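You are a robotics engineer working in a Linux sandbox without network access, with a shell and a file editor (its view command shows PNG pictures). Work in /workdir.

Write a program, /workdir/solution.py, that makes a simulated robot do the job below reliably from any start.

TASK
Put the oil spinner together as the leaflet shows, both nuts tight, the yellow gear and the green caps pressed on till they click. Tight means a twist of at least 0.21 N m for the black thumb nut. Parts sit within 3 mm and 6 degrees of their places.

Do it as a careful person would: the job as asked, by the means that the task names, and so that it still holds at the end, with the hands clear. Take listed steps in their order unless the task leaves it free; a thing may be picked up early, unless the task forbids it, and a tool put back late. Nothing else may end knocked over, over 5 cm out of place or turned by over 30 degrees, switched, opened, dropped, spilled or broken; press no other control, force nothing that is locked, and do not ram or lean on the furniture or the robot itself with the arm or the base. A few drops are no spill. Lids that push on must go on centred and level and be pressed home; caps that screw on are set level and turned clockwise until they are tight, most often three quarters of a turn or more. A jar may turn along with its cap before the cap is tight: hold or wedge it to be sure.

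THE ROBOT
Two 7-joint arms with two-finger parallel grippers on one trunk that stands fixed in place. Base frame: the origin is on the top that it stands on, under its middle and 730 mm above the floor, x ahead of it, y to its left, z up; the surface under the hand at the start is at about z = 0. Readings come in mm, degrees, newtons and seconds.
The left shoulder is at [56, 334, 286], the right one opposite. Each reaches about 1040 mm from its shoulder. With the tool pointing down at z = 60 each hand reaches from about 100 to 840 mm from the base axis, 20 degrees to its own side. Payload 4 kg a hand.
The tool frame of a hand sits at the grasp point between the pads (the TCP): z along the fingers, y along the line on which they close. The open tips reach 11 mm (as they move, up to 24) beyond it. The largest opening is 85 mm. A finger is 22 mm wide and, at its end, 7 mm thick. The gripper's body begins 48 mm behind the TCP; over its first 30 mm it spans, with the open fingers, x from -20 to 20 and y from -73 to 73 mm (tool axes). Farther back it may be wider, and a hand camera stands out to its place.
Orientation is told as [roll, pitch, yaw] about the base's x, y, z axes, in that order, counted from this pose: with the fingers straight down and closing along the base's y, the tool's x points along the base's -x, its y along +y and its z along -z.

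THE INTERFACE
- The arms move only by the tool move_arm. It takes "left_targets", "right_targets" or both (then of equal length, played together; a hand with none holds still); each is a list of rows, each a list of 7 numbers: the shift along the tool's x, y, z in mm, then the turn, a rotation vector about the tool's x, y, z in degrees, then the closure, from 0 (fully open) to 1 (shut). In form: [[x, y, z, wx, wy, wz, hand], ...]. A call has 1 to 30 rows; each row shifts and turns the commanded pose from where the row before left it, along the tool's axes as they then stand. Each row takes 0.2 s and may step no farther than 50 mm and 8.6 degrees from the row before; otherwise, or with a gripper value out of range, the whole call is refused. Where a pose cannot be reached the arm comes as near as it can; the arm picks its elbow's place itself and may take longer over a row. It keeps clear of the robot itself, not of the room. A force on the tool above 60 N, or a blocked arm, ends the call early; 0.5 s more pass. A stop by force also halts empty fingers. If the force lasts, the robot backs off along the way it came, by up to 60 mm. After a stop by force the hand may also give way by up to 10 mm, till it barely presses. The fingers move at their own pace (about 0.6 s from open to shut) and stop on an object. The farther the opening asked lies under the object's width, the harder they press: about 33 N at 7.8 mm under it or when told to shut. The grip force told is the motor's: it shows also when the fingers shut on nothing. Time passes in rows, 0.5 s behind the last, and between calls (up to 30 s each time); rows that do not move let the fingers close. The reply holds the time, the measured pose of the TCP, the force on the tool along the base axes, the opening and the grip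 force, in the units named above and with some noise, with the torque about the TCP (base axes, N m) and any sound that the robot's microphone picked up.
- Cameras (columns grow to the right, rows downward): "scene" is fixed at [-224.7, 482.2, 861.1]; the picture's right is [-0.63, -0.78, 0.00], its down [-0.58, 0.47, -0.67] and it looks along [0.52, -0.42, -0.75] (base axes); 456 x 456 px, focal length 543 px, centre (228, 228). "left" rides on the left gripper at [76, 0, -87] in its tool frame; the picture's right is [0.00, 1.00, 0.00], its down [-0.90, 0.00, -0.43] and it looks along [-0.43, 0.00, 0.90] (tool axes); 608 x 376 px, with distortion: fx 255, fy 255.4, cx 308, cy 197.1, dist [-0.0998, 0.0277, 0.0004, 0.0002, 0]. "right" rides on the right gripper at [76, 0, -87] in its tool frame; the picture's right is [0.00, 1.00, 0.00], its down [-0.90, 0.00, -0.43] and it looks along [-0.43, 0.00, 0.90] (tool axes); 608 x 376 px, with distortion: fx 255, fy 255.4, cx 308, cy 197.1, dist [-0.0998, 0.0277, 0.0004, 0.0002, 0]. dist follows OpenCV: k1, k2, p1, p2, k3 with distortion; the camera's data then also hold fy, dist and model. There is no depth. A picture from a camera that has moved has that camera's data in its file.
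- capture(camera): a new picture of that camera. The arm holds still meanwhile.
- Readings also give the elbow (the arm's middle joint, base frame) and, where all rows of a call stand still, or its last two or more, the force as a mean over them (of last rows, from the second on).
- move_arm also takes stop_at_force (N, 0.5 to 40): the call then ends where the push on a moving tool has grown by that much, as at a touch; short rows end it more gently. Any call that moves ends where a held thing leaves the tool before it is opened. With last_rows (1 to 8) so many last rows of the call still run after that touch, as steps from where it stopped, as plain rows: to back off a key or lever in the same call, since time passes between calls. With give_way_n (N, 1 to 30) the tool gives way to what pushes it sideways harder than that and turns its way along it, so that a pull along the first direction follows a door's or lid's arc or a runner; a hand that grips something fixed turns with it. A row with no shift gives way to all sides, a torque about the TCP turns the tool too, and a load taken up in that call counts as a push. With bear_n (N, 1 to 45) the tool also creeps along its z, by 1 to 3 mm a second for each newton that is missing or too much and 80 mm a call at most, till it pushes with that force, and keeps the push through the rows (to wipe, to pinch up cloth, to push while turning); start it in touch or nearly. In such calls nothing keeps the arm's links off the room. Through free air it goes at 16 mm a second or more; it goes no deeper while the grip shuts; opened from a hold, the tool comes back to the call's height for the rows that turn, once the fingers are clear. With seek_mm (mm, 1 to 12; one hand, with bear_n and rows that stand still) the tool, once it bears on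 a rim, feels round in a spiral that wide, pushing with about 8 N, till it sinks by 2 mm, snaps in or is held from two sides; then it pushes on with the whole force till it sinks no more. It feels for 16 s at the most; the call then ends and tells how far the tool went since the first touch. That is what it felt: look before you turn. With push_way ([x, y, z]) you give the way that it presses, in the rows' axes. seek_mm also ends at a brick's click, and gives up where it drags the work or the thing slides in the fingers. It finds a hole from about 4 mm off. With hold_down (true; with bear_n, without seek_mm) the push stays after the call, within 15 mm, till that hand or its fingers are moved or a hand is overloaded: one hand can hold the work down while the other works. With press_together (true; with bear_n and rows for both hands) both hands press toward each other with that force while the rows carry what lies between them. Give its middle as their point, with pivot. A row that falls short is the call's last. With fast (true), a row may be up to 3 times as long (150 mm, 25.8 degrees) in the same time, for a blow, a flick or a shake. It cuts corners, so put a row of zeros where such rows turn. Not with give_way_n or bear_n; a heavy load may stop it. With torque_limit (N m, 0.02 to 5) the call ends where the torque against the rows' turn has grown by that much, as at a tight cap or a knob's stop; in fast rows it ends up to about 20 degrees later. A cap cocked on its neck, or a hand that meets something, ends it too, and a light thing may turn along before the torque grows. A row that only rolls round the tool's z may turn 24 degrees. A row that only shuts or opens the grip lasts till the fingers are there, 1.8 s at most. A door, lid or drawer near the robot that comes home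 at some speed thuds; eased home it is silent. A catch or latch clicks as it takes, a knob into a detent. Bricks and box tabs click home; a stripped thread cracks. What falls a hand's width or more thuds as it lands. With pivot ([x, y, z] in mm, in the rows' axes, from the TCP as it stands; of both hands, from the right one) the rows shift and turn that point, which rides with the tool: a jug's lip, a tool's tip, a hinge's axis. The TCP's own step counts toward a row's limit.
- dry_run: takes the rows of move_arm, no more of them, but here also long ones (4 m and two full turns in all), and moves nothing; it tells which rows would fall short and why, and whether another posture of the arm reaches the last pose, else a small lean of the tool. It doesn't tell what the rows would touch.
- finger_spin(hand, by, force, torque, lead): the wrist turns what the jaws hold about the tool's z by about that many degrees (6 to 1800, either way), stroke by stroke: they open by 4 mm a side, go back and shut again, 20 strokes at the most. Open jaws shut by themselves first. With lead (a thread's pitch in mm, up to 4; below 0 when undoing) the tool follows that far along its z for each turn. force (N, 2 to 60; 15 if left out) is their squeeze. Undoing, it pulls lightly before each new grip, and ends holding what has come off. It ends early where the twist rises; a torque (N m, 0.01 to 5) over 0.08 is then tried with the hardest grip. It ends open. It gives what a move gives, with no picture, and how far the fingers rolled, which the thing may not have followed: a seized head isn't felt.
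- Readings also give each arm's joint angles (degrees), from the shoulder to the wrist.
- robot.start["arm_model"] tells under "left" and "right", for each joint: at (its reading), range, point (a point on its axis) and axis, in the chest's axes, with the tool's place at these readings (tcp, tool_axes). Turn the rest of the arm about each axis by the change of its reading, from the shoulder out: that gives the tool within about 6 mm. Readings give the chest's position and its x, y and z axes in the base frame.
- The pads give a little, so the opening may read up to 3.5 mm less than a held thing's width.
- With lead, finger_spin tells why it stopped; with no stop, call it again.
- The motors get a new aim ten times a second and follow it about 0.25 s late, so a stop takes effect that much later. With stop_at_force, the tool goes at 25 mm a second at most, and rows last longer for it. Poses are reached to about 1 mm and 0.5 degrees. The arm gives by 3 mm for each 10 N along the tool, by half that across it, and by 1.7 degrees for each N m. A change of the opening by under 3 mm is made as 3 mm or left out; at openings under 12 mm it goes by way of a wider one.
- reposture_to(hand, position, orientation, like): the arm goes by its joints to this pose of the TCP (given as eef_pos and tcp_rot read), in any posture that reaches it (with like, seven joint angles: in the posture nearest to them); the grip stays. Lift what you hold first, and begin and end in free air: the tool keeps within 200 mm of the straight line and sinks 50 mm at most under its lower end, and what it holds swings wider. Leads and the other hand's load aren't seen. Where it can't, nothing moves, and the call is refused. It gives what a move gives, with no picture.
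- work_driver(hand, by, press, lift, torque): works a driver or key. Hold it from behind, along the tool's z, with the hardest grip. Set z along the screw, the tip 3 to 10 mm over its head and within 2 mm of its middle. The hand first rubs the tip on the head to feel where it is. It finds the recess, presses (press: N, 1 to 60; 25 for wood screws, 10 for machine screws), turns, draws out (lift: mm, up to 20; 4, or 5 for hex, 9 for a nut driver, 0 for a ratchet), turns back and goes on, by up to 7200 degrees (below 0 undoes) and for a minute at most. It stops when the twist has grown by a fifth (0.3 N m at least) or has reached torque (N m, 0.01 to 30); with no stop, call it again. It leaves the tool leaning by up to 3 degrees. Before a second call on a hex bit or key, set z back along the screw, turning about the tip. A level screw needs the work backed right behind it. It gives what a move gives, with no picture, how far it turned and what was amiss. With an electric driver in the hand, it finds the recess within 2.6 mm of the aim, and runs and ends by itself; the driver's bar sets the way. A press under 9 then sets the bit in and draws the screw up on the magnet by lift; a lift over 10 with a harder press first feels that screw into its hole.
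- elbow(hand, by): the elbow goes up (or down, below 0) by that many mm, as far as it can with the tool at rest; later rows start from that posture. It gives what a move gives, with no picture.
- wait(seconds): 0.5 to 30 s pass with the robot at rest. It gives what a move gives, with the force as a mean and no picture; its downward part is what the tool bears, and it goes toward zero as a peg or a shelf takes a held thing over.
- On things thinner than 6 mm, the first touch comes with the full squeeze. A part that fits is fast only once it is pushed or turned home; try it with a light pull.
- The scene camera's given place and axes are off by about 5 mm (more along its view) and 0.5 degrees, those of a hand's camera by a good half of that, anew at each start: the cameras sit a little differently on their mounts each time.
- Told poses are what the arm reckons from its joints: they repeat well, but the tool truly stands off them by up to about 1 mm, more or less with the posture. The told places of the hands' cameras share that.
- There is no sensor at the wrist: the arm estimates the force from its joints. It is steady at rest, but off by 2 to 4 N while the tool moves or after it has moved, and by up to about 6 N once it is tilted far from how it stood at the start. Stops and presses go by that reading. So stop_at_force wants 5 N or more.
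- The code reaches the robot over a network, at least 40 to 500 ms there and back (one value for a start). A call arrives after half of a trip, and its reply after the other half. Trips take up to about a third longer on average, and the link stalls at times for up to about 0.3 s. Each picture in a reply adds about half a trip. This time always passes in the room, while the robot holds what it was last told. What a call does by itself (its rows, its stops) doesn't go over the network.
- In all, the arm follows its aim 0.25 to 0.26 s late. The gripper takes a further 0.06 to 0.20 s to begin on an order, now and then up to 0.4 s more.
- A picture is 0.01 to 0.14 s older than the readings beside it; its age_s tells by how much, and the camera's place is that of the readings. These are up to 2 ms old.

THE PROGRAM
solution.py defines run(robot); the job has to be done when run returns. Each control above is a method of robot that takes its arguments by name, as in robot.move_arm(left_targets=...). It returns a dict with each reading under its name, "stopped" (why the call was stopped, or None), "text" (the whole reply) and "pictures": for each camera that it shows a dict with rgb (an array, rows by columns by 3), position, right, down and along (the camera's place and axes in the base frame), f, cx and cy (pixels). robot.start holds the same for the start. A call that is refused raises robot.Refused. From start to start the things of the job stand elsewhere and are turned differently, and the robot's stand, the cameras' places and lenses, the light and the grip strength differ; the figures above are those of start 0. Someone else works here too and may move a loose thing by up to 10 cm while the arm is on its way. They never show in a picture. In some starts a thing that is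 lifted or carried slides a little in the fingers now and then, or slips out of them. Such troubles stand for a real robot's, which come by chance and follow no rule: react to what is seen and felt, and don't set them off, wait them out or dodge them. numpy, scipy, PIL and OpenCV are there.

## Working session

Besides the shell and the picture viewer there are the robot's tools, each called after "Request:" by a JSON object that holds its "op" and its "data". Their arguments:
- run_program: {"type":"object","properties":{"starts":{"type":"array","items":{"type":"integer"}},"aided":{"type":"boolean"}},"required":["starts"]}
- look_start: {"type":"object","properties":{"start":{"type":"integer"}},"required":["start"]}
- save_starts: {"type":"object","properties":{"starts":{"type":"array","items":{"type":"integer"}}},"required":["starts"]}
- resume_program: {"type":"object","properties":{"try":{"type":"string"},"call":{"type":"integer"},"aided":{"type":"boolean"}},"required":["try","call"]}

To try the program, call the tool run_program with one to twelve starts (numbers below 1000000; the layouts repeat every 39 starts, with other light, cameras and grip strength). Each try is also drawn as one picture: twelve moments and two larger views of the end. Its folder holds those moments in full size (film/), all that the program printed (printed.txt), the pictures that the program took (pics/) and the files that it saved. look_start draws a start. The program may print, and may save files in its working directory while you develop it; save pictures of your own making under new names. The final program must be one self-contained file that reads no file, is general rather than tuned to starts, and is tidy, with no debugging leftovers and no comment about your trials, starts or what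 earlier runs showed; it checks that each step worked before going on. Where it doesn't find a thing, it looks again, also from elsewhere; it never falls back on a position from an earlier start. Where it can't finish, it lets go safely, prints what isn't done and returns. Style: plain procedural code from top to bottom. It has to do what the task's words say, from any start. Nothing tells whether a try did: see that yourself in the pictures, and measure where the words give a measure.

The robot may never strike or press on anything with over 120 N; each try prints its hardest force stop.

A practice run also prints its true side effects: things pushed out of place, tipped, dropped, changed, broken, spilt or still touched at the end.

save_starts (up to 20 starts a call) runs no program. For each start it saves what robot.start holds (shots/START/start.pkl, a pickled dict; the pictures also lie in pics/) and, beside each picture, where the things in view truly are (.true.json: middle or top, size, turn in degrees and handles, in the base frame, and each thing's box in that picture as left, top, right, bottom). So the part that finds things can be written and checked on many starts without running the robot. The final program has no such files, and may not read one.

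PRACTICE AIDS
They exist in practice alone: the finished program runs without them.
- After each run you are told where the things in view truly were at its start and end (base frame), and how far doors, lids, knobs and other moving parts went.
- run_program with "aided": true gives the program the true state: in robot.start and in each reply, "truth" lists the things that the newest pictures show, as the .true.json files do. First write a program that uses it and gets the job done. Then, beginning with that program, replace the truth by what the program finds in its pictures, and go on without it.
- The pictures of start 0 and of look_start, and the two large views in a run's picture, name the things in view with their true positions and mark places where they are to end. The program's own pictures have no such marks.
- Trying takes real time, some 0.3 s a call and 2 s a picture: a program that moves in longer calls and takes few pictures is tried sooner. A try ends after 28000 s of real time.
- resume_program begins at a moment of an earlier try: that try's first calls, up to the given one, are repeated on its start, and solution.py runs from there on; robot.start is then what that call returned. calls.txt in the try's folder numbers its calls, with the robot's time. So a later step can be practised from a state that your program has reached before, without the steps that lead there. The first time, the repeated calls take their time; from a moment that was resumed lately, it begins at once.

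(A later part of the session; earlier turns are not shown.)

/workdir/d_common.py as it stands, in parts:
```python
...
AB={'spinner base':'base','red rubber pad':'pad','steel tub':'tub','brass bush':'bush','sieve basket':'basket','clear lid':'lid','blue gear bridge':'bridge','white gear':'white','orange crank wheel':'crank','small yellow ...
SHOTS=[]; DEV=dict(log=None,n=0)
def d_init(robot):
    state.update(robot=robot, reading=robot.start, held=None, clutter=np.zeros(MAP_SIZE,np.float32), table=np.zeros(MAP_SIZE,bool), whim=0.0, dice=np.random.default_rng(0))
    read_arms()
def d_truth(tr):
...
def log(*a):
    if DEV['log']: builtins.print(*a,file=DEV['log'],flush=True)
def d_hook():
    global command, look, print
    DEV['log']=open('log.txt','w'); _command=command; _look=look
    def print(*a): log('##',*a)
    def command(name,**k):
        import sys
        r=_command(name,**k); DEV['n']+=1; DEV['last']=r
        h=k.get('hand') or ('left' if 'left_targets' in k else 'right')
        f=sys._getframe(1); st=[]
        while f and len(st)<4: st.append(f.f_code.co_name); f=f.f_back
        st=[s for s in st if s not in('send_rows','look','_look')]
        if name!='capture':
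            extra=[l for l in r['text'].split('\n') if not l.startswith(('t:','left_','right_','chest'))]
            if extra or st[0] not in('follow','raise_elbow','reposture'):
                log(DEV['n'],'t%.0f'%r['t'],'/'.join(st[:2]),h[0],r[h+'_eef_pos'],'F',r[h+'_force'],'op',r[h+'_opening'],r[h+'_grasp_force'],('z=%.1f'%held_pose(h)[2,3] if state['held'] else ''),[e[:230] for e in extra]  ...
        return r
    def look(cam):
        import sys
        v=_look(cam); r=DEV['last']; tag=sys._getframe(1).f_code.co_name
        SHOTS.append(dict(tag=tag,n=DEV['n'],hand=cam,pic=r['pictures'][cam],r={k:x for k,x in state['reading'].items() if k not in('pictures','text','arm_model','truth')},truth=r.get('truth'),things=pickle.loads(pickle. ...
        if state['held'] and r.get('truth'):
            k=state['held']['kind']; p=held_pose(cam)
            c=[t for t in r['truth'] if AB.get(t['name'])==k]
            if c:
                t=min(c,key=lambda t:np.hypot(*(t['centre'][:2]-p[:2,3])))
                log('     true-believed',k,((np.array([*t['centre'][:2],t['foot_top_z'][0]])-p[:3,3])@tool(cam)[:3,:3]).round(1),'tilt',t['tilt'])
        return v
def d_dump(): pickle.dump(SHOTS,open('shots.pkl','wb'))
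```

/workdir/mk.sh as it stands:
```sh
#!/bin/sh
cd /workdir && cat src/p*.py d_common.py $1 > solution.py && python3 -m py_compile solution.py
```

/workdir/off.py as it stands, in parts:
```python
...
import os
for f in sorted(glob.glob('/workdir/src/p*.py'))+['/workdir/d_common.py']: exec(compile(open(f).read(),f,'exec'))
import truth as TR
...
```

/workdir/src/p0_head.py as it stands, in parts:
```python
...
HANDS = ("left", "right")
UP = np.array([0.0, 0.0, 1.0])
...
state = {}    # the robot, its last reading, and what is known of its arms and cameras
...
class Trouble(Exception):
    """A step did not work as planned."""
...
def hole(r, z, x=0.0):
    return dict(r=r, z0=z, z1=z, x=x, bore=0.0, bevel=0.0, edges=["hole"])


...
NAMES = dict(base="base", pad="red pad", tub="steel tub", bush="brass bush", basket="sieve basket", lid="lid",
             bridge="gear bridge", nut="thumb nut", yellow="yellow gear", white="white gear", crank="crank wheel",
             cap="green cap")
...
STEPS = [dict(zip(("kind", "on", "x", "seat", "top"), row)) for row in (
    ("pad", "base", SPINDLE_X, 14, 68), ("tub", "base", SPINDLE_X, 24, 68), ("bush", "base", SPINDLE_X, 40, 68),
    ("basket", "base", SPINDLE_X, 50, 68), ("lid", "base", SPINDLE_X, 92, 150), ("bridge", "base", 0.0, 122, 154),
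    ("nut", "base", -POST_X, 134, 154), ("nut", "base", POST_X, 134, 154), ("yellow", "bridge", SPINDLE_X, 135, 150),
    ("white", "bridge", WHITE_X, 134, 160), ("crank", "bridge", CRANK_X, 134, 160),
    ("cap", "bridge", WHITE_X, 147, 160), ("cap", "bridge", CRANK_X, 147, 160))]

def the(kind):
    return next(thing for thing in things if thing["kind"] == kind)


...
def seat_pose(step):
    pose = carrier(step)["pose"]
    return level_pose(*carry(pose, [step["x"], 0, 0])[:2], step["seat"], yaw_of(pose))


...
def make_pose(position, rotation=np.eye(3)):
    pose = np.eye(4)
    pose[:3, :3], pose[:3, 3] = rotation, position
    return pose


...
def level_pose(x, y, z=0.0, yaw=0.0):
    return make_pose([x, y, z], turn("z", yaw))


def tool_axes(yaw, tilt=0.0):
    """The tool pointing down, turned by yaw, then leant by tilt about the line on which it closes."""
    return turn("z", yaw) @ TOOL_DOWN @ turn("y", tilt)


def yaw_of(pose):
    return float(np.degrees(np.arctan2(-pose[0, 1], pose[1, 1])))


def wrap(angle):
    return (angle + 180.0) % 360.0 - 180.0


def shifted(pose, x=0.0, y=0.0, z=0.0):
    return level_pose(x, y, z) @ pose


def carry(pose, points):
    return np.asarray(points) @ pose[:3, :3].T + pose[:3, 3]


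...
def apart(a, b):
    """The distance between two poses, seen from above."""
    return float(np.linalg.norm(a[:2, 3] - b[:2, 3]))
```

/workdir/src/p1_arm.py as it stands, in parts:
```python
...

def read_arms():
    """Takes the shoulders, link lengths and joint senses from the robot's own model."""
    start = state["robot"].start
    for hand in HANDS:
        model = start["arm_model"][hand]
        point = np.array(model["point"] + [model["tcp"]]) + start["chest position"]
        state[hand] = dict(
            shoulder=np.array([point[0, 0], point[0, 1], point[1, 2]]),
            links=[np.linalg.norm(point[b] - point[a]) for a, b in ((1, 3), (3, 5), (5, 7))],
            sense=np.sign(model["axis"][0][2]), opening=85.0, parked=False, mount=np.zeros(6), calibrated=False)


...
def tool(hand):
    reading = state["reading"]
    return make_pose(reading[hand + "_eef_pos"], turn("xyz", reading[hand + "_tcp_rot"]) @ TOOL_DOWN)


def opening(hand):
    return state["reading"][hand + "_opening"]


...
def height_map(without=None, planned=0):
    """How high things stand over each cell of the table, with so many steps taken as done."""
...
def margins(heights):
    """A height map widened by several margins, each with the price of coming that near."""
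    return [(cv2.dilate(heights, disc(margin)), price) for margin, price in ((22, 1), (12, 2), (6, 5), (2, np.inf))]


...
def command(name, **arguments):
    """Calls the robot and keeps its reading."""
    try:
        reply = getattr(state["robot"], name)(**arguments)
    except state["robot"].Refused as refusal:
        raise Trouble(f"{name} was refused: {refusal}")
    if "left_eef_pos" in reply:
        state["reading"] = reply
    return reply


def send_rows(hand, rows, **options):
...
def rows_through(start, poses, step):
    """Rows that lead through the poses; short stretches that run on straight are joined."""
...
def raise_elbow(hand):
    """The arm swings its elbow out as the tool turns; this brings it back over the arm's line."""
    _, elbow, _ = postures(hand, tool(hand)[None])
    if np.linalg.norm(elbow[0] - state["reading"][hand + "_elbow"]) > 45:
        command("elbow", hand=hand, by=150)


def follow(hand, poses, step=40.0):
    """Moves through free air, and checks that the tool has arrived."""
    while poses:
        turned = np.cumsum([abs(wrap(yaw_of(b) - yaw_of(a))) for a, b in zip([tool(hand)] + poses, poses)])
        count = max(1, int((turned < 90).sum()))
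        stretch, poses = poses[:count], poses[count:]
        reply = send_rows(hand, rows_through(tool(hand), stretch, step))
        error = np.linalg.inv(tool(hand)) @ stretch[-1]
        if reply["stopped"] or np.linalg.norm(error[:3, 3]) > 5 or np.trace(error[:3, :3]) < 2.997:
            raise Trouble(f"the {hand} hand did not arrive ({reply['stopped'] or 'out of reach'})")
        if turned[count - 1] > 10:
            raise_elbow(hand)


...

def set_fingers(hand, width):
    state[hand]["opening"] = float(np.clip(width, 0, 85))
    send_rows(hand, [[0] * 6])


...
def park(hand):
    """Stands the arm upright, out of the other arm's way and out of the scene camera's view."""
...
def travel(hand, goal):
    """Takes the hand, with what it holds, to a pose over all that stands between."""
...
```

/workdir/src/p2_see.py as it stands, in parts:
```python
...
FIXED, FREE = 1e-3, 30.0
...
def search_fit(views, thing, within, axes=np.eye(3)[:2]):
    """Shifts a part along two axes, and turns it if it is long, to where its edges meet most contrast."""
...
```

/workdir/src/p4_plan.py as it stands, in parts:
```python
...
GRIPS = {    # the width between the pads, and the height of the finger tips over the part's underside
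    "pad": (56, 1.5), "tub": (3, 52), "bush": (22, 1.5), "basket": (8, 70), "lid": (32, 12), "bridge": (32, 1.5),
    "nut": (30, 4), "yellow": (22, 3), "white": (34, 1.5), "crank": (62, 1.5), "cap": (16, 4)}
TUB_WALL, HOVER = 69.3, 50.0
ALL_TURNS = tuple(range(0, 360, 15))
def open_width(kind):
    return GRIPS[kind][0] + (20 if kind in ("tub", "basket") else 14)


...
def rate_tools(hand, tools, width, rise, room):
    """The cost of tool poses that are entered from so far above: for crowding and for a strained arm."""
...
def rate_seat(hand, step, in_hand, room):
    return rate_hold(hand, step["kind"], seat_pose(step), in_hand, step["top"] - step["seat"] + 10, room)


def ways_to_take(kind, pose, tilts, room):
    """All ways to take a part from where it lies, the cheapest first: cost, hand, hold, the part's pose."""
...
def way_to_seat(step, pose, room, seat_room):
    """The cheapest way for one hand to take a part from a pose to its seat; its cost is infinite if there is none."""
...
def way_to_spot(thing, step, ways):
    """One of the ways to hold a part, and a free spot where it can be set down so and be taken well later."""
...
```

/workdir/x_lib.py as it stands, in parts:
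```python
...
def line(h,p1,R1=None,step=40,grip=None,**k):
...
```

View /workdir/v/a.png

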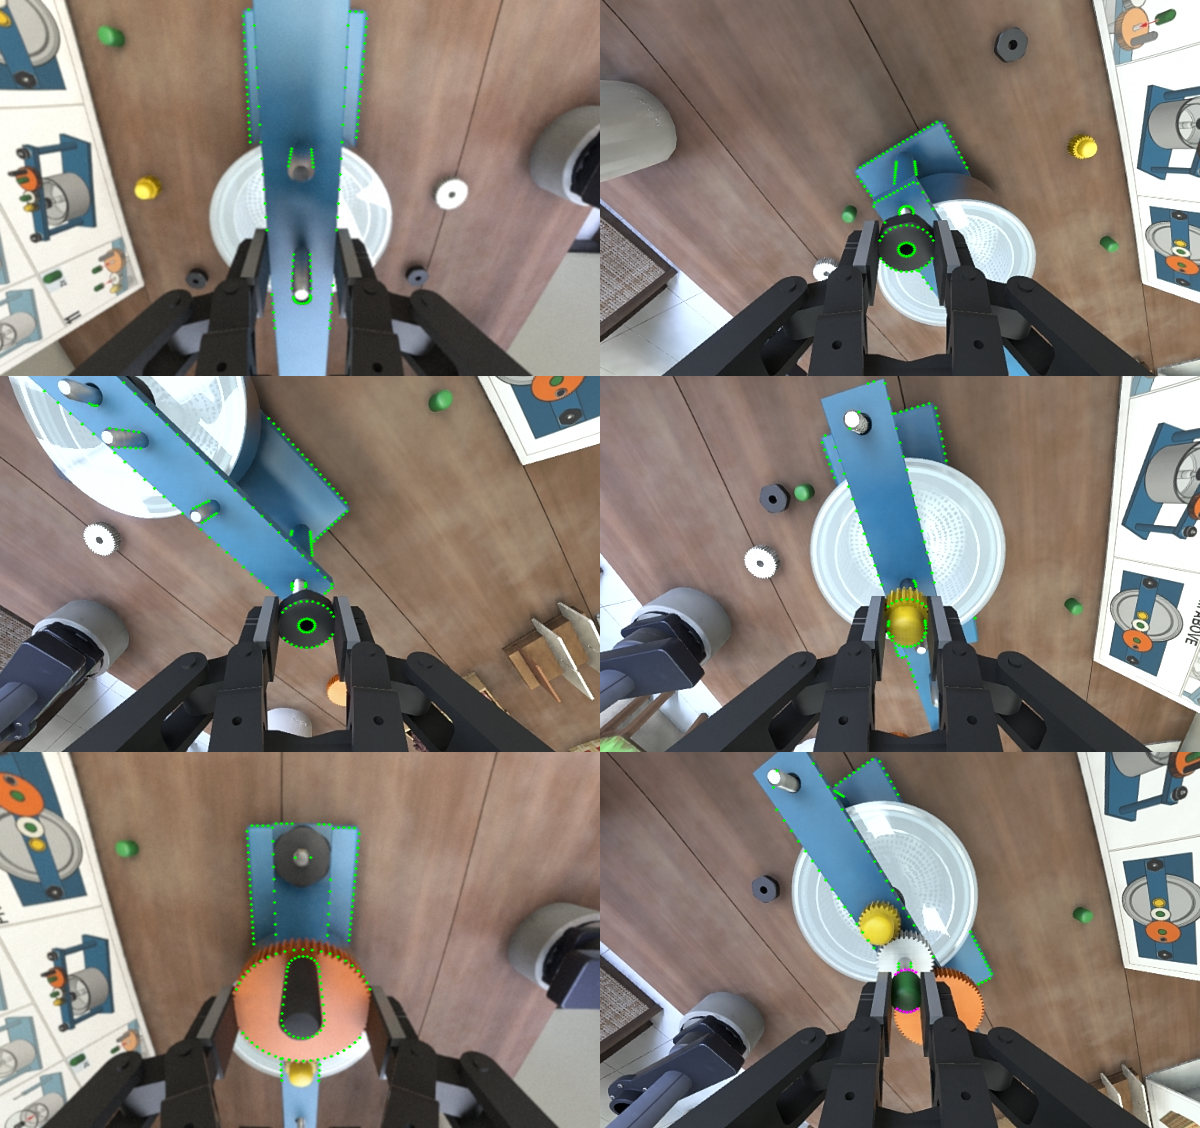

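```bash
cd /workdir && cat > x2.py <<'E'
def run(robot):
    DEV['log']=open('log.txt','w'); h='right'
    def show(tag,r): log(tag,r['right_eef_pos'],r['right_tcp_rot'],'F',r['right_force'],'T',r['right_torque'],r['right_opening'],r['right_grasp_force'],[l for l in r['text'].split('\n') if not l.startswith(('t:','left','right','chest'))],[ (t['yaw'],t['foot_top_z'][0]) for t in (robot.capture(camera=h).get('truth') or []) if 'nut' in t['name'] and t['centre'][2]>100 or 'base' in t['name']] if tag[0]!='_' else '')
    r=robot.finger_spin(hand=h,by=1500,force=20,torque=0.3,lead=1.5); show('spin',r)
    r=robot.move_arm(right_targets=[[0,0,0,0,0,0,1]]); show('shut',r)
    for i in range(45):
        r=robot.move_arm(right_targets=[[0,0,0,0,0,2,1]]); show('turn' if i%3==0 else '_',r)
        if 'crack' in r['text']: break
E
./mk.sh x2.py
```

```text
(no output)
```

Request:
{"op": "resume_program", "data": {"try": "runs/013_start0", "call": 242, "aided": true}}

```text
start 0: the program ran to its end; ended at 641 s after 64 calls; force stops 0; side effects: sp nut1 is still touched; picture: runs/015_start0/film.png
truly, at the start (base frame, mm): spinner base middle [312.0, 24.0, 77.0], turned -89.0 degrees; red rubber pad middle [222.0, -201.0, 5.0], turned 47.0 degrees; steel tub middle [297.0, 314.0, 37.0], turned 72.0 degrees; brass bush middle [200.0, -94.0, 5.0], turned -28.0 degrees; sieve basket middle [486.0, 345.0, 50.0], turned 106.0 degrees; clear lid middle [431.0, -299.0, 13.0], turned 8.0 degrees; blue gear bridge middle [409.0, 18.0, 19.0], turned -90.0 degrees; white gear middle [140.0, 57.0, 6.0], turned -161.0 degrees; orange crank wheel middle [200.0, -327.0, 23.0], turned 20.0 degrees; small yellow gear middle [492.0, 63.0, 12.0], turned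 -114.0 degrees; black thumb nut middle [153.0, 178.0, 8.0], turned -109.0 degrees; black thumb nut middle [452.0, 196.0, 8.0], turned -67.0 degrees; green axle cap middle [218.0, 117.0, 9.0], turned -2.0 degrees; green axle cap middle [498.0, -91.0, 9.0], turned 94.0 degrees; leaflet middle [634.0, 10.0, 133.0], turned -90.0 degrees
truly, at the end (base frame, mm): spinner base middle [312.0, 24.0, 77.0], turned -89.0 degrees; steel tub middle [312.0, 54.0, 61.0], turned -14.0 degrees; sieve basket middle [312.0, 53.0, 100.0], turned 56.0 degrees; clear lid middle [312.0, 54.0, 105.0], turned 65.0 degrees; blue gear bridge middle [313.0, 24.0, 141.0], turned -89.0 degrees; white gear middle [140.0, 57.0, 6.0], turned -161.0 degrees; orange crank wheel middle [200.0, -327.0, 23.0], turned 20.0 degrees; small yellow gear middle [492.0, 63.0, 12.0], turned -114.0 degrees; black thumb nut middle [188.0, 119.0, 8.0], turned -67.0 degrees; black thumb nut middle [315.0, -97.0, 142.0], turned -123.0 degrees; green axle cap middle [220.0, 117.0, 9.0], turned -2.0 degrees; green axle cap middle [498.0, -91.0, 9.0], turned 94.0 degrees; leaflet middle [634.0, 10.0, 133.0], turned -90.0 degrees; yellow fried cracker middle [290.0, -480.0, 38.0], turned -90.0 degrees; pink fried cracker middle [346.0, -480.0, 38.0], turned -90.0 degrees; black fried cracker middle [234.0, -480.0, 38.0], turned -90.0 degrees
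```

```bash
cd /workdir && cut -c1-250 runs/015*/log.txt
```

```text
spin [315.0, -96.3, 159.1] [0.3, 0.5, 65.7] F [-1.3, 0.3, 3.1] T [0.01, -0.25, -0.05] 41.9 0.1 ['fingers rolled: 513.0', 'strokes: 5', 'stopped: the twist at the wrist rose to the torque asked for'] [(-89.0, 0.0), (-94.0, 134.0)]
shut [315.0, -96.3, 159.2] [0.3, 0.5, 65.7] F [-2.4, 0.0, 5.9] T [0.11, -0.05, -0.12] 28.1 32.5 [] [(-89.0, 0.0), (-94.0, 134.0)]
turn [315.0, -96.3, 159.1] [0.3, 0.5, 64.1] F [-0.8, -1.3, 3.1] T [0.23, -0.16, 0.28] 28.1 32.6 [] [(-89.0, 0.0), (-95.0, 134.0)]
_ [315.0, -96.4, 159.1] [0.4, 0.5, 62.3] F [0.4, -0.8, 2.1] T [0.11, -0.24, 0.28] 28.1 32.8 [] 
_ [315.0, -96.4, 159.0] [0.4, 0.5, 60.4] F [-0.8, -1.9, 2.1] T [0.25, -0.07, 0.23] 27.7 32.7 [] 
turn [315.0, -96.4, 158.9] [0.3, 0.5, 58.2] F [-0.2, -0.3, 1.9] T [-0.23, -0.48, 0.31] 27.7 32.7 [] [(-89.0, 0.0), (-100.0, 134.0)]
_ [315.0, -96.4, 158.8] [0.3, 0.6, 56.5] F [-0.4, -2.3, 2.6] T [0.24, 0.0, 0.17] 27.7 33.0 [] 
_ [315.1, -96.4, 158.8] [0.3, 0.6, 54.3] F [-1.2, 0.0, 2.9] T [-0.12, -0.57, 0.45] 27.7 32.5 [] 
turn [315.1, -96.4, 158.7] [0.4, 0.6, 52.7] F [-0.8, 0.6, 2.2] T [-0.16, -0.44, 0.56] 27.7 33.5 [] [(-89.0, 0.0), (-104.0, 134.0)]
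_ [315.0, -96.4, 158.6] [0.2, 0.6, 50.6] F [1.6, -0.5, 2.3] T [0.07, 0.12, 0.33] 28.1 32.7 [] 
_ [315.1, -96.4, 158.6] [0.2, 0.5, 48.2] F [1.0, 1.1, -1.2] T [-0.56, -0.29, 0.33] 28.1 32.7 [] 
turn [315.1, -96.4, 158.6] [0.2, 0.6, 46.4] F [1.4, 1.3, -4.5] T [-0.27, -0.34, 0.58] 28.1 32.7 [] [(-89.0, 0.0), (-109.0, 134.0)]
_ [315.1, -96.4, 158.7] [0.2, 0.5, 44.6] F [1.3, -0.7, -4.2] T [-0.21, -0.38, 0.53] 28.1 32.9 [] 
_ [315.1, -96.4, 158.7] [0.2, 0.5, 42.7] F [0.7, -1.2, -6.3] T [0.22, -0.39, 0.59] 28.1 32.9 [] 
turn [315.1, -96.5, 158.7] [0.2, 0.5, 40.9] F [-0.2, -1.3, -4.5] T [-0.15, -0.49, 0.57] 28.1 32.8 [] [(-89.0, 0.0), (-114.0, 134.0)]
_ [315.2, -96.5, 158.7] [0.1, 0.5, 39.0] F [0.4, -2.1, -1.2] T [0.38, 0.1, 0.25] 28.1 32.9 [] 
_ [315.2, -96.5, 158.7] [0.2, 0.4, 36.9] F [1.6, -0.4, -3.9] T [0.17, -0.06, 0.49] 28.1 32.9 [] 
turn [315.2, -96.4, 158.7] [0.1, 0.4, 34.9] F [2.6, -0.8, -2.7] T [0.04, 0.19, 0.41] 28.4 32.8 [] [(-89.0, 0.0), (-118.0, 134.0)]
_ [315.2, -96.5, 158.6] [0.1, 0.4, 32.8] F [2.9, 0.9, -3.7] T [-0.28, 0.1, 0.55] 28.7 32.6 [] 
_ [315.0, -96.7, 158.6] [0.1, 0.4, 30.6] F [1.2, -1.3, -3.5] T [0.08, -0.13, 0.49] 28.7 33.3 [] 
turn [315.1, -96.7, 158.6] [0.1, 0.4, 28.7] F [0.6, -0.5, -4.9] T [0.06, -0.15, 0.51] 29.0 32.7 [] [(-89.0, 0.0), (-119.0, 134.0)]
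_ [315.2, -96.6, 158.5] [0.0, 0.6, 26.7] F [0.1, 0.1, -5.2] T [-0.05, -0.16, 0.55] 29.0 33.1 [] 
_ [315.2, -96.7, 158.5] [0.0, 0.6, 24.7] F [1.4, 0.1, -5.3] T [0.02, -0.09, 0.61] 29.7 32.9 [] 
turn [315.3, -96.7, 158.5] [0.0, 0.5, 22.8] F [-0.2, -1.1, -6.0] T [0.07, -0.36, 0.57] 29.7 32.5 [] [(-89.0, 0.0), (-119.0, 134.0)]
_ [315.2, -96.7, 158.5] [0.0, 0.5, 20.5] F [2.4, -2.3, -7.2] T [0.04, -0.09, 0.56] 29.7 32.9 [] 
_ [315.3, -96.7, 158.5] [0.0, 0.3, 18.4] F [3.0, -2.8, -6.5] T [0.28, 0.09, 0.34] 30.0 33.2 [] 
turn [315.7, -96.8, 158.5] [-0.1, 0.4, 16.2] F [2.7, -0.8, -5.1] T [-0.07, -0.1, 0.35] 30.0 33.0 [] [(-89.0, 0.0), (-120.0, 134.0)]
_ [315.7, -96.8, 158.5] [-0.3, 0.5, 14.0] F [2.9, 0.1, -4.4] T [-0.13, 0.04, 0.09] 30.0 32.3 [] 
_ [315.7, -96.8, 158.5] [-0.2, 0.4, 12.1] F [3.4, -1.1, -6.9] T [-0.03, -0.1, 0.36] 30.0 32.8 [] 
turn [315.7, -96.9, 158.5] [-0.2, 0.3, 10.4] F [3.5, -1.9, -4.9] T [0.0, -0.12, 0.31] 29.7 32.4 [] [(-89.0, 0.0), (-120.0, 134.0)]
_ [315.7, -96.8, 158.5] [-0.4, 0.5, 8.1] F [1.7, -2.3, -2.8] T [-0.05, -0.23, 0.22] 29.7 33.0 [] 
_ [315.6, -96.9, 158.5] [-0.3, 0.3, 5.8] F [1.8, -3.7, -5.4] T [0.39, -0.15, 0.15] 29.7 32.5 [] 
turn [315.3, -97.0, 158.5] [-0.2, 0.2, 3.7] F [0.6, -3.6, -4.6] T [0.17, -0.4, 0.18] 29.0 33.2 [] [(-89.0, 0.0), (-120.0, 134.0)]
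_ [315.2, -97.0, 158.5] [-0.3, 0.4, 1.9] F [2.0, -2.8, -3.9] T [0.21, -0.15, 0.16] 29.0 32.5 [] 
_ [315.3, -97.0, 158.6] [-0.2, 0.4, -0.1] F [1.4, -1.8, -4.7] T [0.15, -0.09, 0.1] 28.7 32.9 [] 
turn [314.8, -97.2, 159.0] [-0.2, 0.3, -2.2] F [2.0, -3.7, -5.6] T [0.4, -0.04, 0.03] 28.4 33.2 [] [(-89.0, 0.0), (-120.0, 134.0)]
_ [314.6, -97.2, 159.0] [-0.2, 0.4, -4.0] F [-0.8, -1.5, -4.7] T [0.21, -0.21, -0.16] 28.4 33.0 [] 
_ [314.5, -97.2, 159.1] [-0.1, 0.4, -5.8] F [-0.2, -2.2, -5.5] T [0.38, -0.1, 0.28] 28.1 32.6 [] 
turn [314.4, -97.1, 159.1] [-0.3, 0.4, -7.5] F [0.1, -2.0, -5.3] T [0.38, -0.25, 0.47] 27.7 33.2 [] [(-89.0, 0.0), (-120.0, 134.0)]
_ [314.5, -97.1, 159.1] [-0.2, 0.4, -9.0] F [0.0, -0.6, -3.6] T [-0.09, -0.03, 0.56] 27.7 32.4 [] 
_ [314.4, -97.1, 159.2] [-0.2, 0.4, -11.0] F [-1.2, -2.3, -4.9] T [0.43, -0.46, 0.65] 28.1 32.7 [] 
turn [314.4, -97.1, 159.2] [-0.2, 0.4, -12.9] F [-1.0, -1.4, -6.8] T [0.36, -0.43, 0.83] 28.1 32.9 [] [(-89.0, 0.0), (-122.0, 134.0)]
_ [314.3, -96.8, 158.9] [-0.2, 0.4, -15.2] F [-1.2, -0.6, -3.9] T [0.09, -0.16, 0.62] 28.4 32.7 [] 
_ [314.6, -96.9, 158.8] [-0.3, 0.5, -17.2] F [-0.6, -3.5, -5.3] T [0.16, -0.12, 0.55] 28.7 32.9 [] 
turn [314.7, -96.9, 158.7] [-0.4, 0.3, -19.3] F [0.4, -0.4, -5.1] T [0.04, -0.05, 0.6] 28.7 32.6 [] [(-89.0, 0.0), (-123.0, 134.0)]
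_ [314.7, -96.9, 158.7] [-0.4, 0.3, -21.1] F [-0.3, -4.7, -4.0] T [0.08, 0.14, 0.56] 29.0 33.1 [] 
_ [314.6, -96.9, 158.7] [-0.3, 0.3, -23.4] F [-0.2, -1.2, -4.3] T [0.05, -0.05, 0.59] 29.0 32.6 [] 
```

```bash
cd /workdir && cat > x2.py <<'E'
def run(robot):
    DEV['log']=open('log.txt','w'); h='right'
    def show(tag,r): log(tag,r['t'],r['right_eef_pos'],r['right_tcp_rot'],'F',r['right_force'],'T',r['right_torque'],r['right_opening'],r['right_grasp_force'],[l for l in r['text'].split('\n') if not l.startswith(('t:','left','right','chest'))],[ (t['yaw'],t['foot_top_z'][0]) for t in (robot.capture(camera=h).get('truth') or []) if 'nut' in t['name'] and t['centre'][2]>100 or 'base' in t['name']] if tag[0]!='_' else '')
    for tq in (0.1,0.1,0.15,0.21,0.3,0.38,0.45,0.45,0.55,0.7,1.0):
        r=robot.finger_spin(hand=h,by=720,force=20,torque=tq,lead=1.5); show('spin %.2f'%tq,r)
E
./mk.sh x2.py
```

```text
(no output)
```

Request:
{"op": "resume_program", "data": {"try": "runs/013_start0", "call": 242, "aided": true}}

```text
start 0: the program ran to its end; ended at 762 s after 22 calls; force stops 0; side effects: none; picture: runs/016_start0/film.png
truly, at the start (base frame, mm): spinner base middle [312.0, 24.0, 77.0], turned -89.0 degrees; red rubber pad middle [222.0, -201.0, 5.0], turned 47.0 degrees; steel tub middle [297.0, 314.0, 37.0], turned 72.0 degrees; brass bush middle [200.0, -94.0, 5.0], turned -28.0 degrees; sieve basket middle [486.0, 345.0, 50.0], turned 106.0 degrees; clear lid middle [431.0, -299.0, 13.0], turned 8.0 degrees; blue gear bridge middle [409.0, 18.0, 19.0], turned -90.0 degrees; white gear middle [140.0, 57.0, 6.0], turned -161.0 degrees; orange crank wheel middle [200.0, -327.0, 23.0], turned 20.0 degrees; small yellow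 gear middle [492.0, 63.0, 12.0], turned -114.0 degrees; black thumb nut middle [153.0, 178.0, 8.0], turned -109.0 degrees; black thumb nut middle [452.0, 196.0, 8.0], turned -67.0 degrees; green axle cap middle [218.0, 117.0, 9.0], turned -2.0 degrees; green axle cap middle [498.0, -91.0, 9.0], turned 94.0 degrees; leaflet middle [634.0, 10.0, 133.0], turned -90.0 degrees
truly, at the end (base frame, mm): spinner base middle [312.0, 24.0, 77.0], turned -89.0 degrees; steel tub middle [312.0, 54.0, 61.0], turned -14.0 degrees; sieve basket middle [312.0, 53.0, 100.0], turned 56.0 degrees; clear lid middle [312.0, 54.0, 105.0], turned 65.0 degrees; blue gear bridge middle [313.0, 24.0, 141.0], turned -89.0 degrees; white gear middle [140.0, 57.0, 6.0], turned -161.0 degrees; orange crank wheel middle [200.0, -327.0, 23.0], turned 20.0 degrees; small yellow gear middle [492.0, 63.0, 12.0], turned -114.0 degrees; black thumb nut middle [188.0, 119.0, 8.0], turned -67.0 degrees; black thumb nut middle [315.0, -97.0, 142.0], turned -125.0 degrees; green axle cap middle [220.0, 117.0, 9.0], turned -2.0 degrees; green axle cap middle [498.0, -91.0, 9.0], turned 94.0 degrees; leaflet middle [634.0, 10.0, 133.0], turned -90.0 degrees; yellow fried cracker middle [290.0, -480.0, 38.0], turned -90.0 degrees; pink fried cracker middle [346.0, -480.0, 38.0], turned -90.0 degrees; black fried cracker middle [234.0, -480.0, 38.0], turned -90.0 degrees
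```

```bash
cd /workdir && cut -c1-300 runs/016*/log.txt
```

```text
spin 0.10 600.9 [314.8, -97.1, 159.7] [0.4, 0.3, 93.0] F [0.5, 0.3, 1.9] T [0.03, -0.07, -0.01] 42.2 0.1 ['fingers rolled: 476.0', 'strokes: 5', 'stopped: the twist at the wrist rose to the torque asked for'] [(-89.0, 0.0), (-79.0, 134.0)]
spin 0.10 612.4 [314.7, -97.1, 159.6] [0.4, 0.3, 91.2] F [0.8, 0.9, 1.5] T [-0.07, 0.03, 0.0] 44.6 0.1 ['fingers rolled: 1.0', 'strokes: 2', 'stopped: the twist at the wrist rose to the torque asked for'] [(-89.0, 0.0), (-82.0, 134.0)]
spin 0.15 623.9 [314.7, -97.1, 159.7] [0.4, 0.2, 89.6] F [0.7, 0.4, 2.1] T [-0.03, -0.17, 0.0] 44.6 0.1 ['fingers rolled: 2.0', 'strokes: 2', 'stopped: the twist at the wrist rose to the torque asked for'] [(-89.0, 0.0), (-84.0, 134.0)]
spin 0.21 635.6 [314.7, -96.9, 159.5] [0.3, 0.2, 83.1] F [-0.4, -0.7, 1.2] T [0.12, -0.32, 0.03] 44.6 0.0 ['fingers rolled: 2.0', 'strokes: 2', 'stopped: the twist at the wrist rose to the torque asked for'] [(-89.0, 0.0), (-89.0, 134.0)]
spin 0.30 647.9 [314.4, -97.4, 158.7] [0.2, 0.1, 64.1] F [0.3, 0.3, 1.4] T [0.03, 0.04, 0.04] 43.6 0.1 ['fingers rolled: 15.0', 'strokes: 2', 'stopped: the twist at the wrist rose to the torque asked for'] [(-89.0, 0.0), (-95.0, 134.0)]
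spin 0.38 659.6 [314.4, -97.3, 158.4] [0.1, 0.2, 58.6] F [-0.6, 0.7, 2.5] T [-0.12, -0.14, -0.02] 41.6 0.0 ['fingers rolled: 1.0', 'strokes: 2', 'stopped: the twist at the wrist rose to the torque asked for'] [(-89.0, 0.0), (-100.0, 134.0)]
spin 0.45 671.2 [314.8, -97.0, 158.3] [0.0, 0.3, 56.4] F [1.1, -0.1, 0.8] T [0.09, 0.11, -0.04] 41.6 0.0 ['fingers rolled: 1.0', 'strokes: 2', 'stopped: the twist at the wrist rose to the torque asked for'] [(-89.0, 0.0), (-102.0, 134.0)]
spin 0.45 682.8 [314.8, -96.9, 158.1] [-0.1, 0.4, 54.3] F [-0.9, 0.2, -0.9] T [-0.06, -0.15, -0.1] 41.6 0.1 ['fingers rolled: 1.0', 'strokes: 2', 'stopped: the twist at the wrist rose to the torque asked for'] [(-89.0, 0.0), (-104.0, 134.0)]
spin 0.55 694.5 [315.1, -96.7, 157.8] [-0.1, 0.4, 48.3] F [1.9, -0.9, 0.7] T [0.04, 0.24, -0.05] 41.6 0.0 ['fingers rolled: 1.0', 'strokes: 2', 'stopped: the twist at the wrist rose to the torque asked for'] [(-89.0, 0.0), (-110.0, 134.0)]
spin 0.70 735.5 [315.6, -96.5, 158.4] [0.2, 0.6, 31.3] F [1.4, 0.2, 1.6] T [0.05, 0.18, -0.12] 41.6 0.0 ['fingers rolled: 226.0', 'strokes: 4', 'stopped: the twist at the wrist rose to the torque asked for'] [(-89.0, 0.0), (-124.0, 134.0)]
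spin 1.00 762.1 [314.8, -97.7, 157.7] [0.2, -0.7, 136.1] F [0.6, -0.8, 1.0] T [0.24, -0.03, 0.07] 41.9 0.1 ['fingers rolled: 63.0', 'strokes: 3', 'stopped: it turns too hard, or the strokes slip, at about 0.68 N m'] [(-89.0, 0.0), (-125.0, 134.0)]
```

```bash
cd /workdir && python3 - <<'E'
p=open('src/p1_arm.py').read()
old=p[p.index('def follow(hand'):p.index('def set_fingers')]
new='''def arrived(hand, pose):
    error = np.linalg.inv(tool(hand)) @ pose
    return np.linalg.norm(error[:3, 3]) < 5 and np.trace(error[:3, :3]) > 2.997


def follow(hand, poses, step=40.0):
    """Moves through free air, and checks that the tool has arrived."""
    while poses:
        turned = np.cumsum([abs(wrap(yaw_of(b) - yaw_of(a))) for a, b in zip([tool(hand)] + poses, poses)])
        count = max(1, int((turned < 90).sum()))
        stretch, poses = poses[:count], poses[count:]
        reply = send_rows(hand, rows_through(tool(hand), stretch, step))
        if not reply["stopped"] and "out of reach" not in reply["text"] and not arrived(hand, stretch[-1]):
            reply = send_rows(hand, rows_through(tool(hand), stretch[-1:], step))
        if reply["stopped"] or not arrived(hand, stretch[-1]):
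            raise Trouble(f"the {hand} hand did not arrive ({reply['stopped'] or 'out of reach'})")
        if turned[count - 1] > 10:
            raise_elbow(hand)


def settle(hand, goal):
    """Corrects what is left over on the way to a pose; small errors only by half, as the joints stick."""
    for _ in range(4):
        here = tool(hand)
        error = goal[:3, 3] - here[:3, 3]
        spin = Rotation.from_matrix(goal[:3, :3] @ here[:3, :3].T).magnitude()
        if np.hypot(*error[:2]) < 0.4 and abs(error[2]) < 0.8 and spin < np.radians(0.15):
            break
        follow(hand, [make_pose(here[:3, 3] + error * (1.0 if np.linalg.norm(error) > 1.6 else 0.5), goal[:3, :3])])


'''
p=p.replace(old,new)
p=p.replace('''        state["reading"] = reply
    return reply
''','''        state["reading"] = reply
    state["heard"] += "".join(line for line in reply["text"].splitlines() if line.startswith("heard"))
    return reply
''')
open('src/p1_arm.py','w').write(p)
E
cat > src/p5_hand.py <<'E'


# ---------------------------------------------------------------- measuring with the hand that works

IN_HAND = np.array([1.5, 0.4, 2.5, 0.2, 2.0, 0.2])    # how far a held part may have slid and turned, in tool axes
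CLEAR = 0.36                                          # the least support of a part that is really there


def lose(thing):
    thing["lost"] = True
    raise Trouble(f"the {NAMES[thing['kind']]} is not where it was")


def view_pose(hand, point, yaw):
    """The tool pose near a point, and nearest to a yaw, from which the camera sees what is under that point."""
    yaws = yaw + np.array(ALL_TURNS)
    tools = np.array([make_pose(point - 25 * tool_axes(a)[:, 0], tool_axes(a)) for a in yaws])
    cost = rate_tools(hand, tools, 85, 0, margins(height_map())) + abs(wrap(yaws - yaw)) / 12
    return tools[cost.argmin()] if np.isfinite(cost.min()) else None


def views_from(hand, poses):
    views = []
    for pose in poses:
        if pose is not None:
            travel(hand, pose)
            set_fingers(hand, 85)
            views.append(look(hand))
    return views


def calibrate(hand):
    """Finds how the hand's camera really sits, from views round one of the long parts."""
    if state[hand]["calibrated"]:
        return
    for thing in (the("bridge"), the("base")):
        top = carry(thing["pose"], [0, 0, 38 if thing["kind"] == "bridge" else 100])
        poses = [view_pose(hand, top + height * UP, yaw) for yaw, height in ((0, 110), (120, 110), (240, 110), (60, 230))]
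        if sum(pose is not None for pose in poses) >= 3:
            before, mount = thing["pose"], state[hand]["mount"]
            refine_fit(views_from(hand, poses), [thing], hand=hand, widths=(6, 6, 4, 3, 2, 1.5, 1, 1))
            if thing["support"] < CLEAR:
                thing["pose"], state[hand]["mount"] = before, mount
                lose(the("base") if thing["step"] else thing)
            break
    state[hand]["calibrated"] = True


def place_thing(thing, pose):
    """Gives a part a new pose; what is mounted on it moves along."""
    move = pose @ np.linalg.inv(thing["pose"])
    for part in things:
        if part is thing or part["step"] and thing["kind"] in ("base", part["step"]["on"]):
            part["pose"] = move @ part["pose"]


def measure(views, thing, within):
    """Fits a standing part to new pictures."""
    before = thing["pose"]
    search_fit(views, thing, within)
    refine_fit(views, [thing])
    found, thing["pose"] = thing["pose"], before
    if thing["support"] < CLEAR:
        lose(the("base") if thing["step"] else thing)
    place_thing(thing, found)


def inspect(hand, x):
    """Measures the spinner from both of its sides, at a place along it."""
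    base = the("base")
    point = carry(base["pose"], [np.clip(x, -70, 70), 0, 215])
    yaws = sorted(yaw_of(base["pose"]) + np.array([90, -90]), key=lambda yaw: abs(wrap(yaw - yaw_of(tool(hand)))))
    views = views_from(hand, [view_pose(hand, point, yaw) for yaw in yaws])
    if not views:
        raise Trouble(f"the {hand} hand cannot look at the spinner")
    measure(views, base, 5)
    if the("bridge")["step"]:
        measure(views, the("bridge"), 2)
    state["inspected by"] = hand
    return views


def sits_home(views, thing, step):
    """Whether the pictures show a part on its seat."""
    seat, before = seat_pose(step), thing["pose"]
    thing["pose"] = level_pose(*seat[:3, 3], yaw_of(before if thing["kind"] == "crank" else seat))
    refine_fit(views, [thing], np.array([2, 2, 3, FIXED, FIXED, 5]))
    home = thing["support"] > CLEAR and apart(thing["pose"], seat) < 2.8 and abs(thing["pose"][2, 3] - seat[2, 3]) < 3.5
    thing["pose"] = level_pose(*seat[:3, 3], yaw_of(thing["pose"])) if home else before
    return home


# ---------------------------------------------------------------- taking and setting down

def holding(hand):
    """Whether the fingers press on something as wide as the held part."""
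    width = GRIPS[state["held"]["kind"]][0]
    return max(width - 5, 1.5) < opening(hand) < width + 3.5 and state["reading"][hand + "_grasp_force"] > 8


def held_pose(hand):
    return tool(hand) @ state["held"]["in_hand"]


def check_hold(hand, view):
    """Checks that the part still sits in the fingers as it was taken; a slide is allowed for."""
    thing = state["held"]
    thing["pose"] = held_pose(hand)
    if not holding(hand):
        raise Trouble(f"the {NAMES[thing['kind']]} has slipped from the fingers")
    refine_fit([view], [thing], IN_HAND, tool(hand)[:3, :3], widths=(4, 2.5, 1.5, 1, 1))
    if thing["support"] < CLEAR - 0.05:
        raise Trouble(f"the {NAMES[thing['kind']]} has shifted in the fingers")
    if np.linalg.norm(thing["pose"][:3, 3] - held_pose(hand)[:3, 3]) > 3:
        thing["in_hand"] = np.linalg.inv(tool(hand)) @ thing["pose"]


def lower(hand, depth, step=1.5, force=6):
    """Goes straight down by a depth, or till something pushes back with a force; tells whether it did."""
    rows = rows_through(tool(hand), [shifted(tool(hand), z=-depth)], step)
    return bool(send_rows(hand, rows, stop_at_force=force)["stopped"])


def rise(hand, height, step=10.0):
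    follow(hand, [shifted(tool(hand), z=height)], step)


def take(thing, way):
    _, hand, in_hand, thing["pose"] = way
    width = GRIPS[thing["kind"]][0]
    travel(hand, shifted(thing["pose"] @ np.linalg.inv(in_hand), z=HOVER))
    set_fingers(hand, 85)
    measure([look(hand)], thing, 6)
    grasp = thing["pose"] @ np.linalg.inv(in_hand)
    set_fingers(hand, open_width(thing["kind"]))
    settle(hand, shifted(grasp, z=HOVER))
    if lower(hand, HOVER - 3, 5.0, 12):
        lose(thing)
    settle(hand, grasp)
    set_fingers(hand, max(width - 9, 0))
    thing["in_hand"] = in_hand.copy()
    thing["in_hand"][[0, 2], 3] = (np.linalg.inv(tool(hand)) @ thing["pose"])[[0, 2], 3]
    state["held"] = thing
    if not holding(hand):
        let_go(hand)
        lose(thing)
    rise(hand, 30)
    check_hold(hand, look(hand))


def let_go(hand):
    thing = state["held"]
    thing["pose"] = held_pose(hand)
    set_fingers(hand, max(GRIPS[thing["kind"]][0], opening(hand)) + 12)
    state["held"] = None
    rise(hand, 25)


def set_down(hand, pose):
    thing = state["held"]
    travel(hand, shifted(pose @ np.linalg.inv(thing["in_hand"]), z=25))
    lower(hand, 35, 2.0)
    let_go(hand)
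    thing["pose"] = level_pose(*thing["pose"][:2, 3], 0, yaw_of(thing["pose"]))


def move_aside(thing, step, room):
    """Takes a part to a free spot from where it can go straight to its seat."""
    ways = ways_to_take(thing["kind"], thing["pose"], (0, 10, -10, 20, -20, 30, -30, 40, -40), room)
    if not ways:
        raise Trouble(f"no hand can take the {NAMES[thing['kind']]}")
    way, spot = way_to_spot(thing, step, ways)
    calibrate(way[1])
    take(thing, way)
    set_down(way[1], spot)


# ---------------------------------------------------------------- putting on

def bring_over(hand, step):
    """Carries the held part to just above its peg, and looks whether both are still as they were."""
    thing = state["held"]
    cost, pose = rate_seat(hand, step, thing["in_hand"], margins(height_map(thing)))
    if not np.isfinite(cost):
        raise Trouble(f"the {hand} hand has no room at the {NAMES[thing['kind']]}'s seat")
    over = shifted(pose, z=step["top"] - step["seat"] + 8)
    travel(hand, over @ np.linalg.inv(thing["in_hand"]))
    view = look(hand)
    check_hold(hand, view)
    base = dict(the("base"))
    refine_fit([view], [base], np.array([1, 1, FIXED, FIXED, FIXED, 0.3]))
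    if base["support"] < CLEAR - 0.05:
        lose(the("base"))
    settle(hand, over @ np.linalg.inv(thing["in_hand"]))


def slide_on(hand, step, home):
    """Lowers the held part over its peg to under a height; where it lands on a rim, it feels for the hole."""
    for force, seek in ((6, False), (10, True), (10, True), (10, False)):
        lower(hand, held_pose(hand)[2, 3] - step["seat"] + 5, 1.5, force)
        if seek and held_pose(hand)[2, 3] > home:
            send_rows(hand, [[0] * 6] * 2, bear_n=10, seek_mm=4, push_way=(-UP @ tool(hand)[:3, :3]).tolist())
        if not holding(hand):
            raise Trouble(f"the {NAMES[step['kind']]} has slipped from the fingers")
        if held_pose(hand)[2, 3] < home:
            return
    raise Trouble(f"the {NAMES[step['kind']]} does not go over its peg")


def screw_on(hand, step):
    """Sets the nut on its stud and turns it down till it is tight."""
    thing = state["held"]
    slide_on(hand, step, step["top"] - 5)
    for _ in range(6):
        told = command("finger_spin", hand=hand, by=1800, force=20, torque=NUT_TWIST, lead=NUT_PITCH)["text"]
        if "stopped:" in told or held_pose(hand)[2, 3] < step["seat"] - 2.5:
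            break
    tight = "rose to the torque" in told or "too hard" in told
    thing["pose"], state["held"] = held_pose(hand), None
    set_fingers(hand, 44)
    rise(hand, 25)
    return tight and thing["pose"][2, 3] < step["seat"] + 4


def press_on(hand, step):
    """Presses the part onto its peg till it clicks."""
    state["heard"] = ""
    slide_on(hand, step, step["top"] - 4)
    lower(hand, 16, 1.0, 33)
    let_go(hand)
    return "snap" in state["heard"] or "click" in state["heard"]


def do_step(step):
    thing = next(thing for thing in things if thing["kind"] == step["kind"] and not thing["step"])
    for _ in range(3):
        room, seat_room = margins(height_map(thing)), margins(height_map(thing, STEPS.index(step)))
        way = way_to_seat(step, thing["pose"], room, seat_room)
        if np.isfinite(way[0]) and (step["kind"] != "bridge" or abs(way[2][0, 3]) < 40):
            break
        move_aside(thing, step, room)
    else:
        raise Trouble(f"no hand can bring the {NAMES[step['kind']]} to its seat")
    hand = way[1]
    calibrate(hand)
    if state["inspected by"] != hand:
        inspect(hand, step["x"])
    take(thing, way)
    bring_over(hand, step)
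    if step["kind"] == "nut":
        done = screw_on(hand, step)
    elif step["kind"] in ("yellow", "cap"):
        done = press_on(hand, step)
    else:
        slide_on(hand, step, step["seat"] + 3)
        let_go(hand)
        done = True
    if not sits_home(inspect(hand, step["x"]), thing, step):
        lose(thing)
    if not done:
        raise Trouble(f"the {NAMES[step['kind']]} is not fast")
    thing["step"] = step


def clear_base():
    """Moves away the parts that the tub and lid would overhang."""
    for step in STEPS[2:]:
        for thing in things:
            if thing["kind"] == step["kind"] and apart(thing["pose"], seat_pose(STEPS[0])) < 200:
                later = margins(height_map(thing, STEPS.index(step)))
                now = margins(height_map(thing))
                costs = [[*(way[0] for way in ways_to_take(thing["kind"], thing["pose"], (0, 15, -15), room)), 99][0]
                         for room in (now, later)]
                if costs[1] > costs[0] + 4.5:
                    move_aside(thing, step, now)


def recover(step):
    """Brings the hand that worked back into free air, with its part set down on the table."""
    state["inspected by"] = None
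    for hand in HANDS:
        thing = state["held"]
        if state[hand]["parked"]:
            continue
        if thing and holding(hand):
            thing["pose"] = held_pose(hand)
            set_down(hand, way_to_spot(thing, step, [(0, hand, thing["in_hand"], None)])[1])
        elif thing:
            let_go(hand)
            thing.update(pose=level_pose(*thing["pose"][:2, 3], 0, yaw_of(thing["pose"])), lost=True)
        elif tool(hand)[2, 3] < 200:
            rise(hand, 50)
E
python3 - <<'E'
p=open('/workdir/src/p0_head.py').read()
p=p.replace('''

def the(kind):''','''NUT_PITCH, NUT_TWIST = 1.5, 0.38


def the(kind):''')
open('/workdir/src/p0_head.py','w').write(p)
p=open('/workdir/d_common.py').read()
p=p.replace("whim=0.0,","whim=0.0, heard='',").replace("    read_arms()\n","    state['inspected by']=None; read_arms()\n")
p=p.replace("if not l.startswith(('t:','left_','right_','chest'))]","if not l.startswith(('t:','left_','right_','chest')) and 'joints allow' not in l]")
p=p.replace("[e[:230] for e in extra]","[e.replace('the force on the tool changed by as much as was asked; the commanded pose now lies on the row\\'s line, as far along as the tool got','FORCE')[:200] for e in extra]")
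p=p.replace("if extra or st[0] not in('follow','raise_elbow','reposture'):","if (extra and st[0]!='raise_elbow') or st[0] not in('follow','raise_elbow','reposture') and not(st[0]=='set_fingers' and r[h+'_grasp_force']<3 and not state['held']):")
p=p.replace("global command, look, print","global command, look, print, sits_home, check_hold, inspect")
p+='''
def d_hook2():
    global sits_home, check_hold, inspect, refine_fit
    _sh,_ch,_in,_rf=sits_home,check_hold,inspect,refine_fit
    def refine_fit(views,group,*a,**k):
        _rf(views,group,*a,**k); DEV['fit']=[(t['pose'].copy(),t['support']) for t in group]
    def sits_home(views,thing,step):
        ok=_sh(views,thing,step); p,s=DEV['fit'][0]
        log('   HOME',thing['kind'],ok,round(s,2),(p[:3,3]-seat_pose(step)[:3,3]).round(1),[(t['foot_top_z'][0],t['tilt']) for t in (SHOTS[-1]['truth'] or []) if AB.get(t['name'])==thing['kind']]); return ok
    def check_hold(hand,view):
        p0=held_pose(hand); DEV['fit']=[(p0,0)]
        try: _ch(hand,view)
        finally:
            p,s=DEV['fit'][0]; R=tool(hand)[:3,:3]
            log('     seen-believed',((p[:3,3]-p0[:3,3])@R).round(1),(Rotation.from_matrix(p[:3,:3]@p0[:3,:3].T).as_rotvec(degrees=True)@R).round(1),round(s,2))
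    def inspect(hand,x):
        v=_in(hand,x); log('   INSPECT',hand,[(t['pose'][:2,3].round(1).tolist(),round(yaw_of(t['pose']),2),round(t['support'],2)) for t in things if t['kind']=='base' or t['kind']=='bridge' and t['step']]); return v
'''
open('/workdir/d_common.py','w').write(p)
E
cat > x1.py <<'E'
def find_lost():
    for t in things:
        if t['lost']:
            h=[h for h in HANDS if not state[h]['parked']][0]
            views_from(h,[view_pose(h,t['pose'][:3,3]*[1,1,0]+300*UP,yaw_of(tool(h)))])
            c=[x for x in SHOTS[-1]['truth'] if AB.get(x['name'])==t['kind'] and not any(o is not t and o['kind']==t['kind'] and np.hypot(*(x['centre'][:2]-o['pose'][:2,3]))<6 for o in things)][0]
            log('REFOUND',t['kind'],t['pose'][:2,3].round(),c['centre'],c['foot_top_z'],'tilt',c['tilt']); place_thing(t,level_pose(*c['centre'][:2],c['foot_top_z'][0],c['yaw'])); t['lost']=False
            if c['tilt']>20 and t['kind'] not in('pad','bush','white'): raise RuntimeError('tumbled')
def run(robot):
    d_init(robot); d_truth(robot.start['truth']); d_hook(); d_hook2()
    try:
        for h in HANDS: park(h)
        look('scene'); d_truth(SHOTS[-1]['truth'])
        for step in STEPS:
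            for attempt in range(4):
                try:
                    state['whim']=attempt; find_lost()
                    if step is STEPS[0]: clear_base()
                    log('== STEP',step['kind']); do_step(step); break
                except Trouble as e:
                    log('TROUBLE',e); recover(step)
            else: break
        for h in HANDS: park(h)
    except Exception as e:
        import traceback; log('CRASH',traceback.format_exc()[-700:])
    finally:
        d_dump()
E
./mk.sh x1.py
```

```text
(no output)
```

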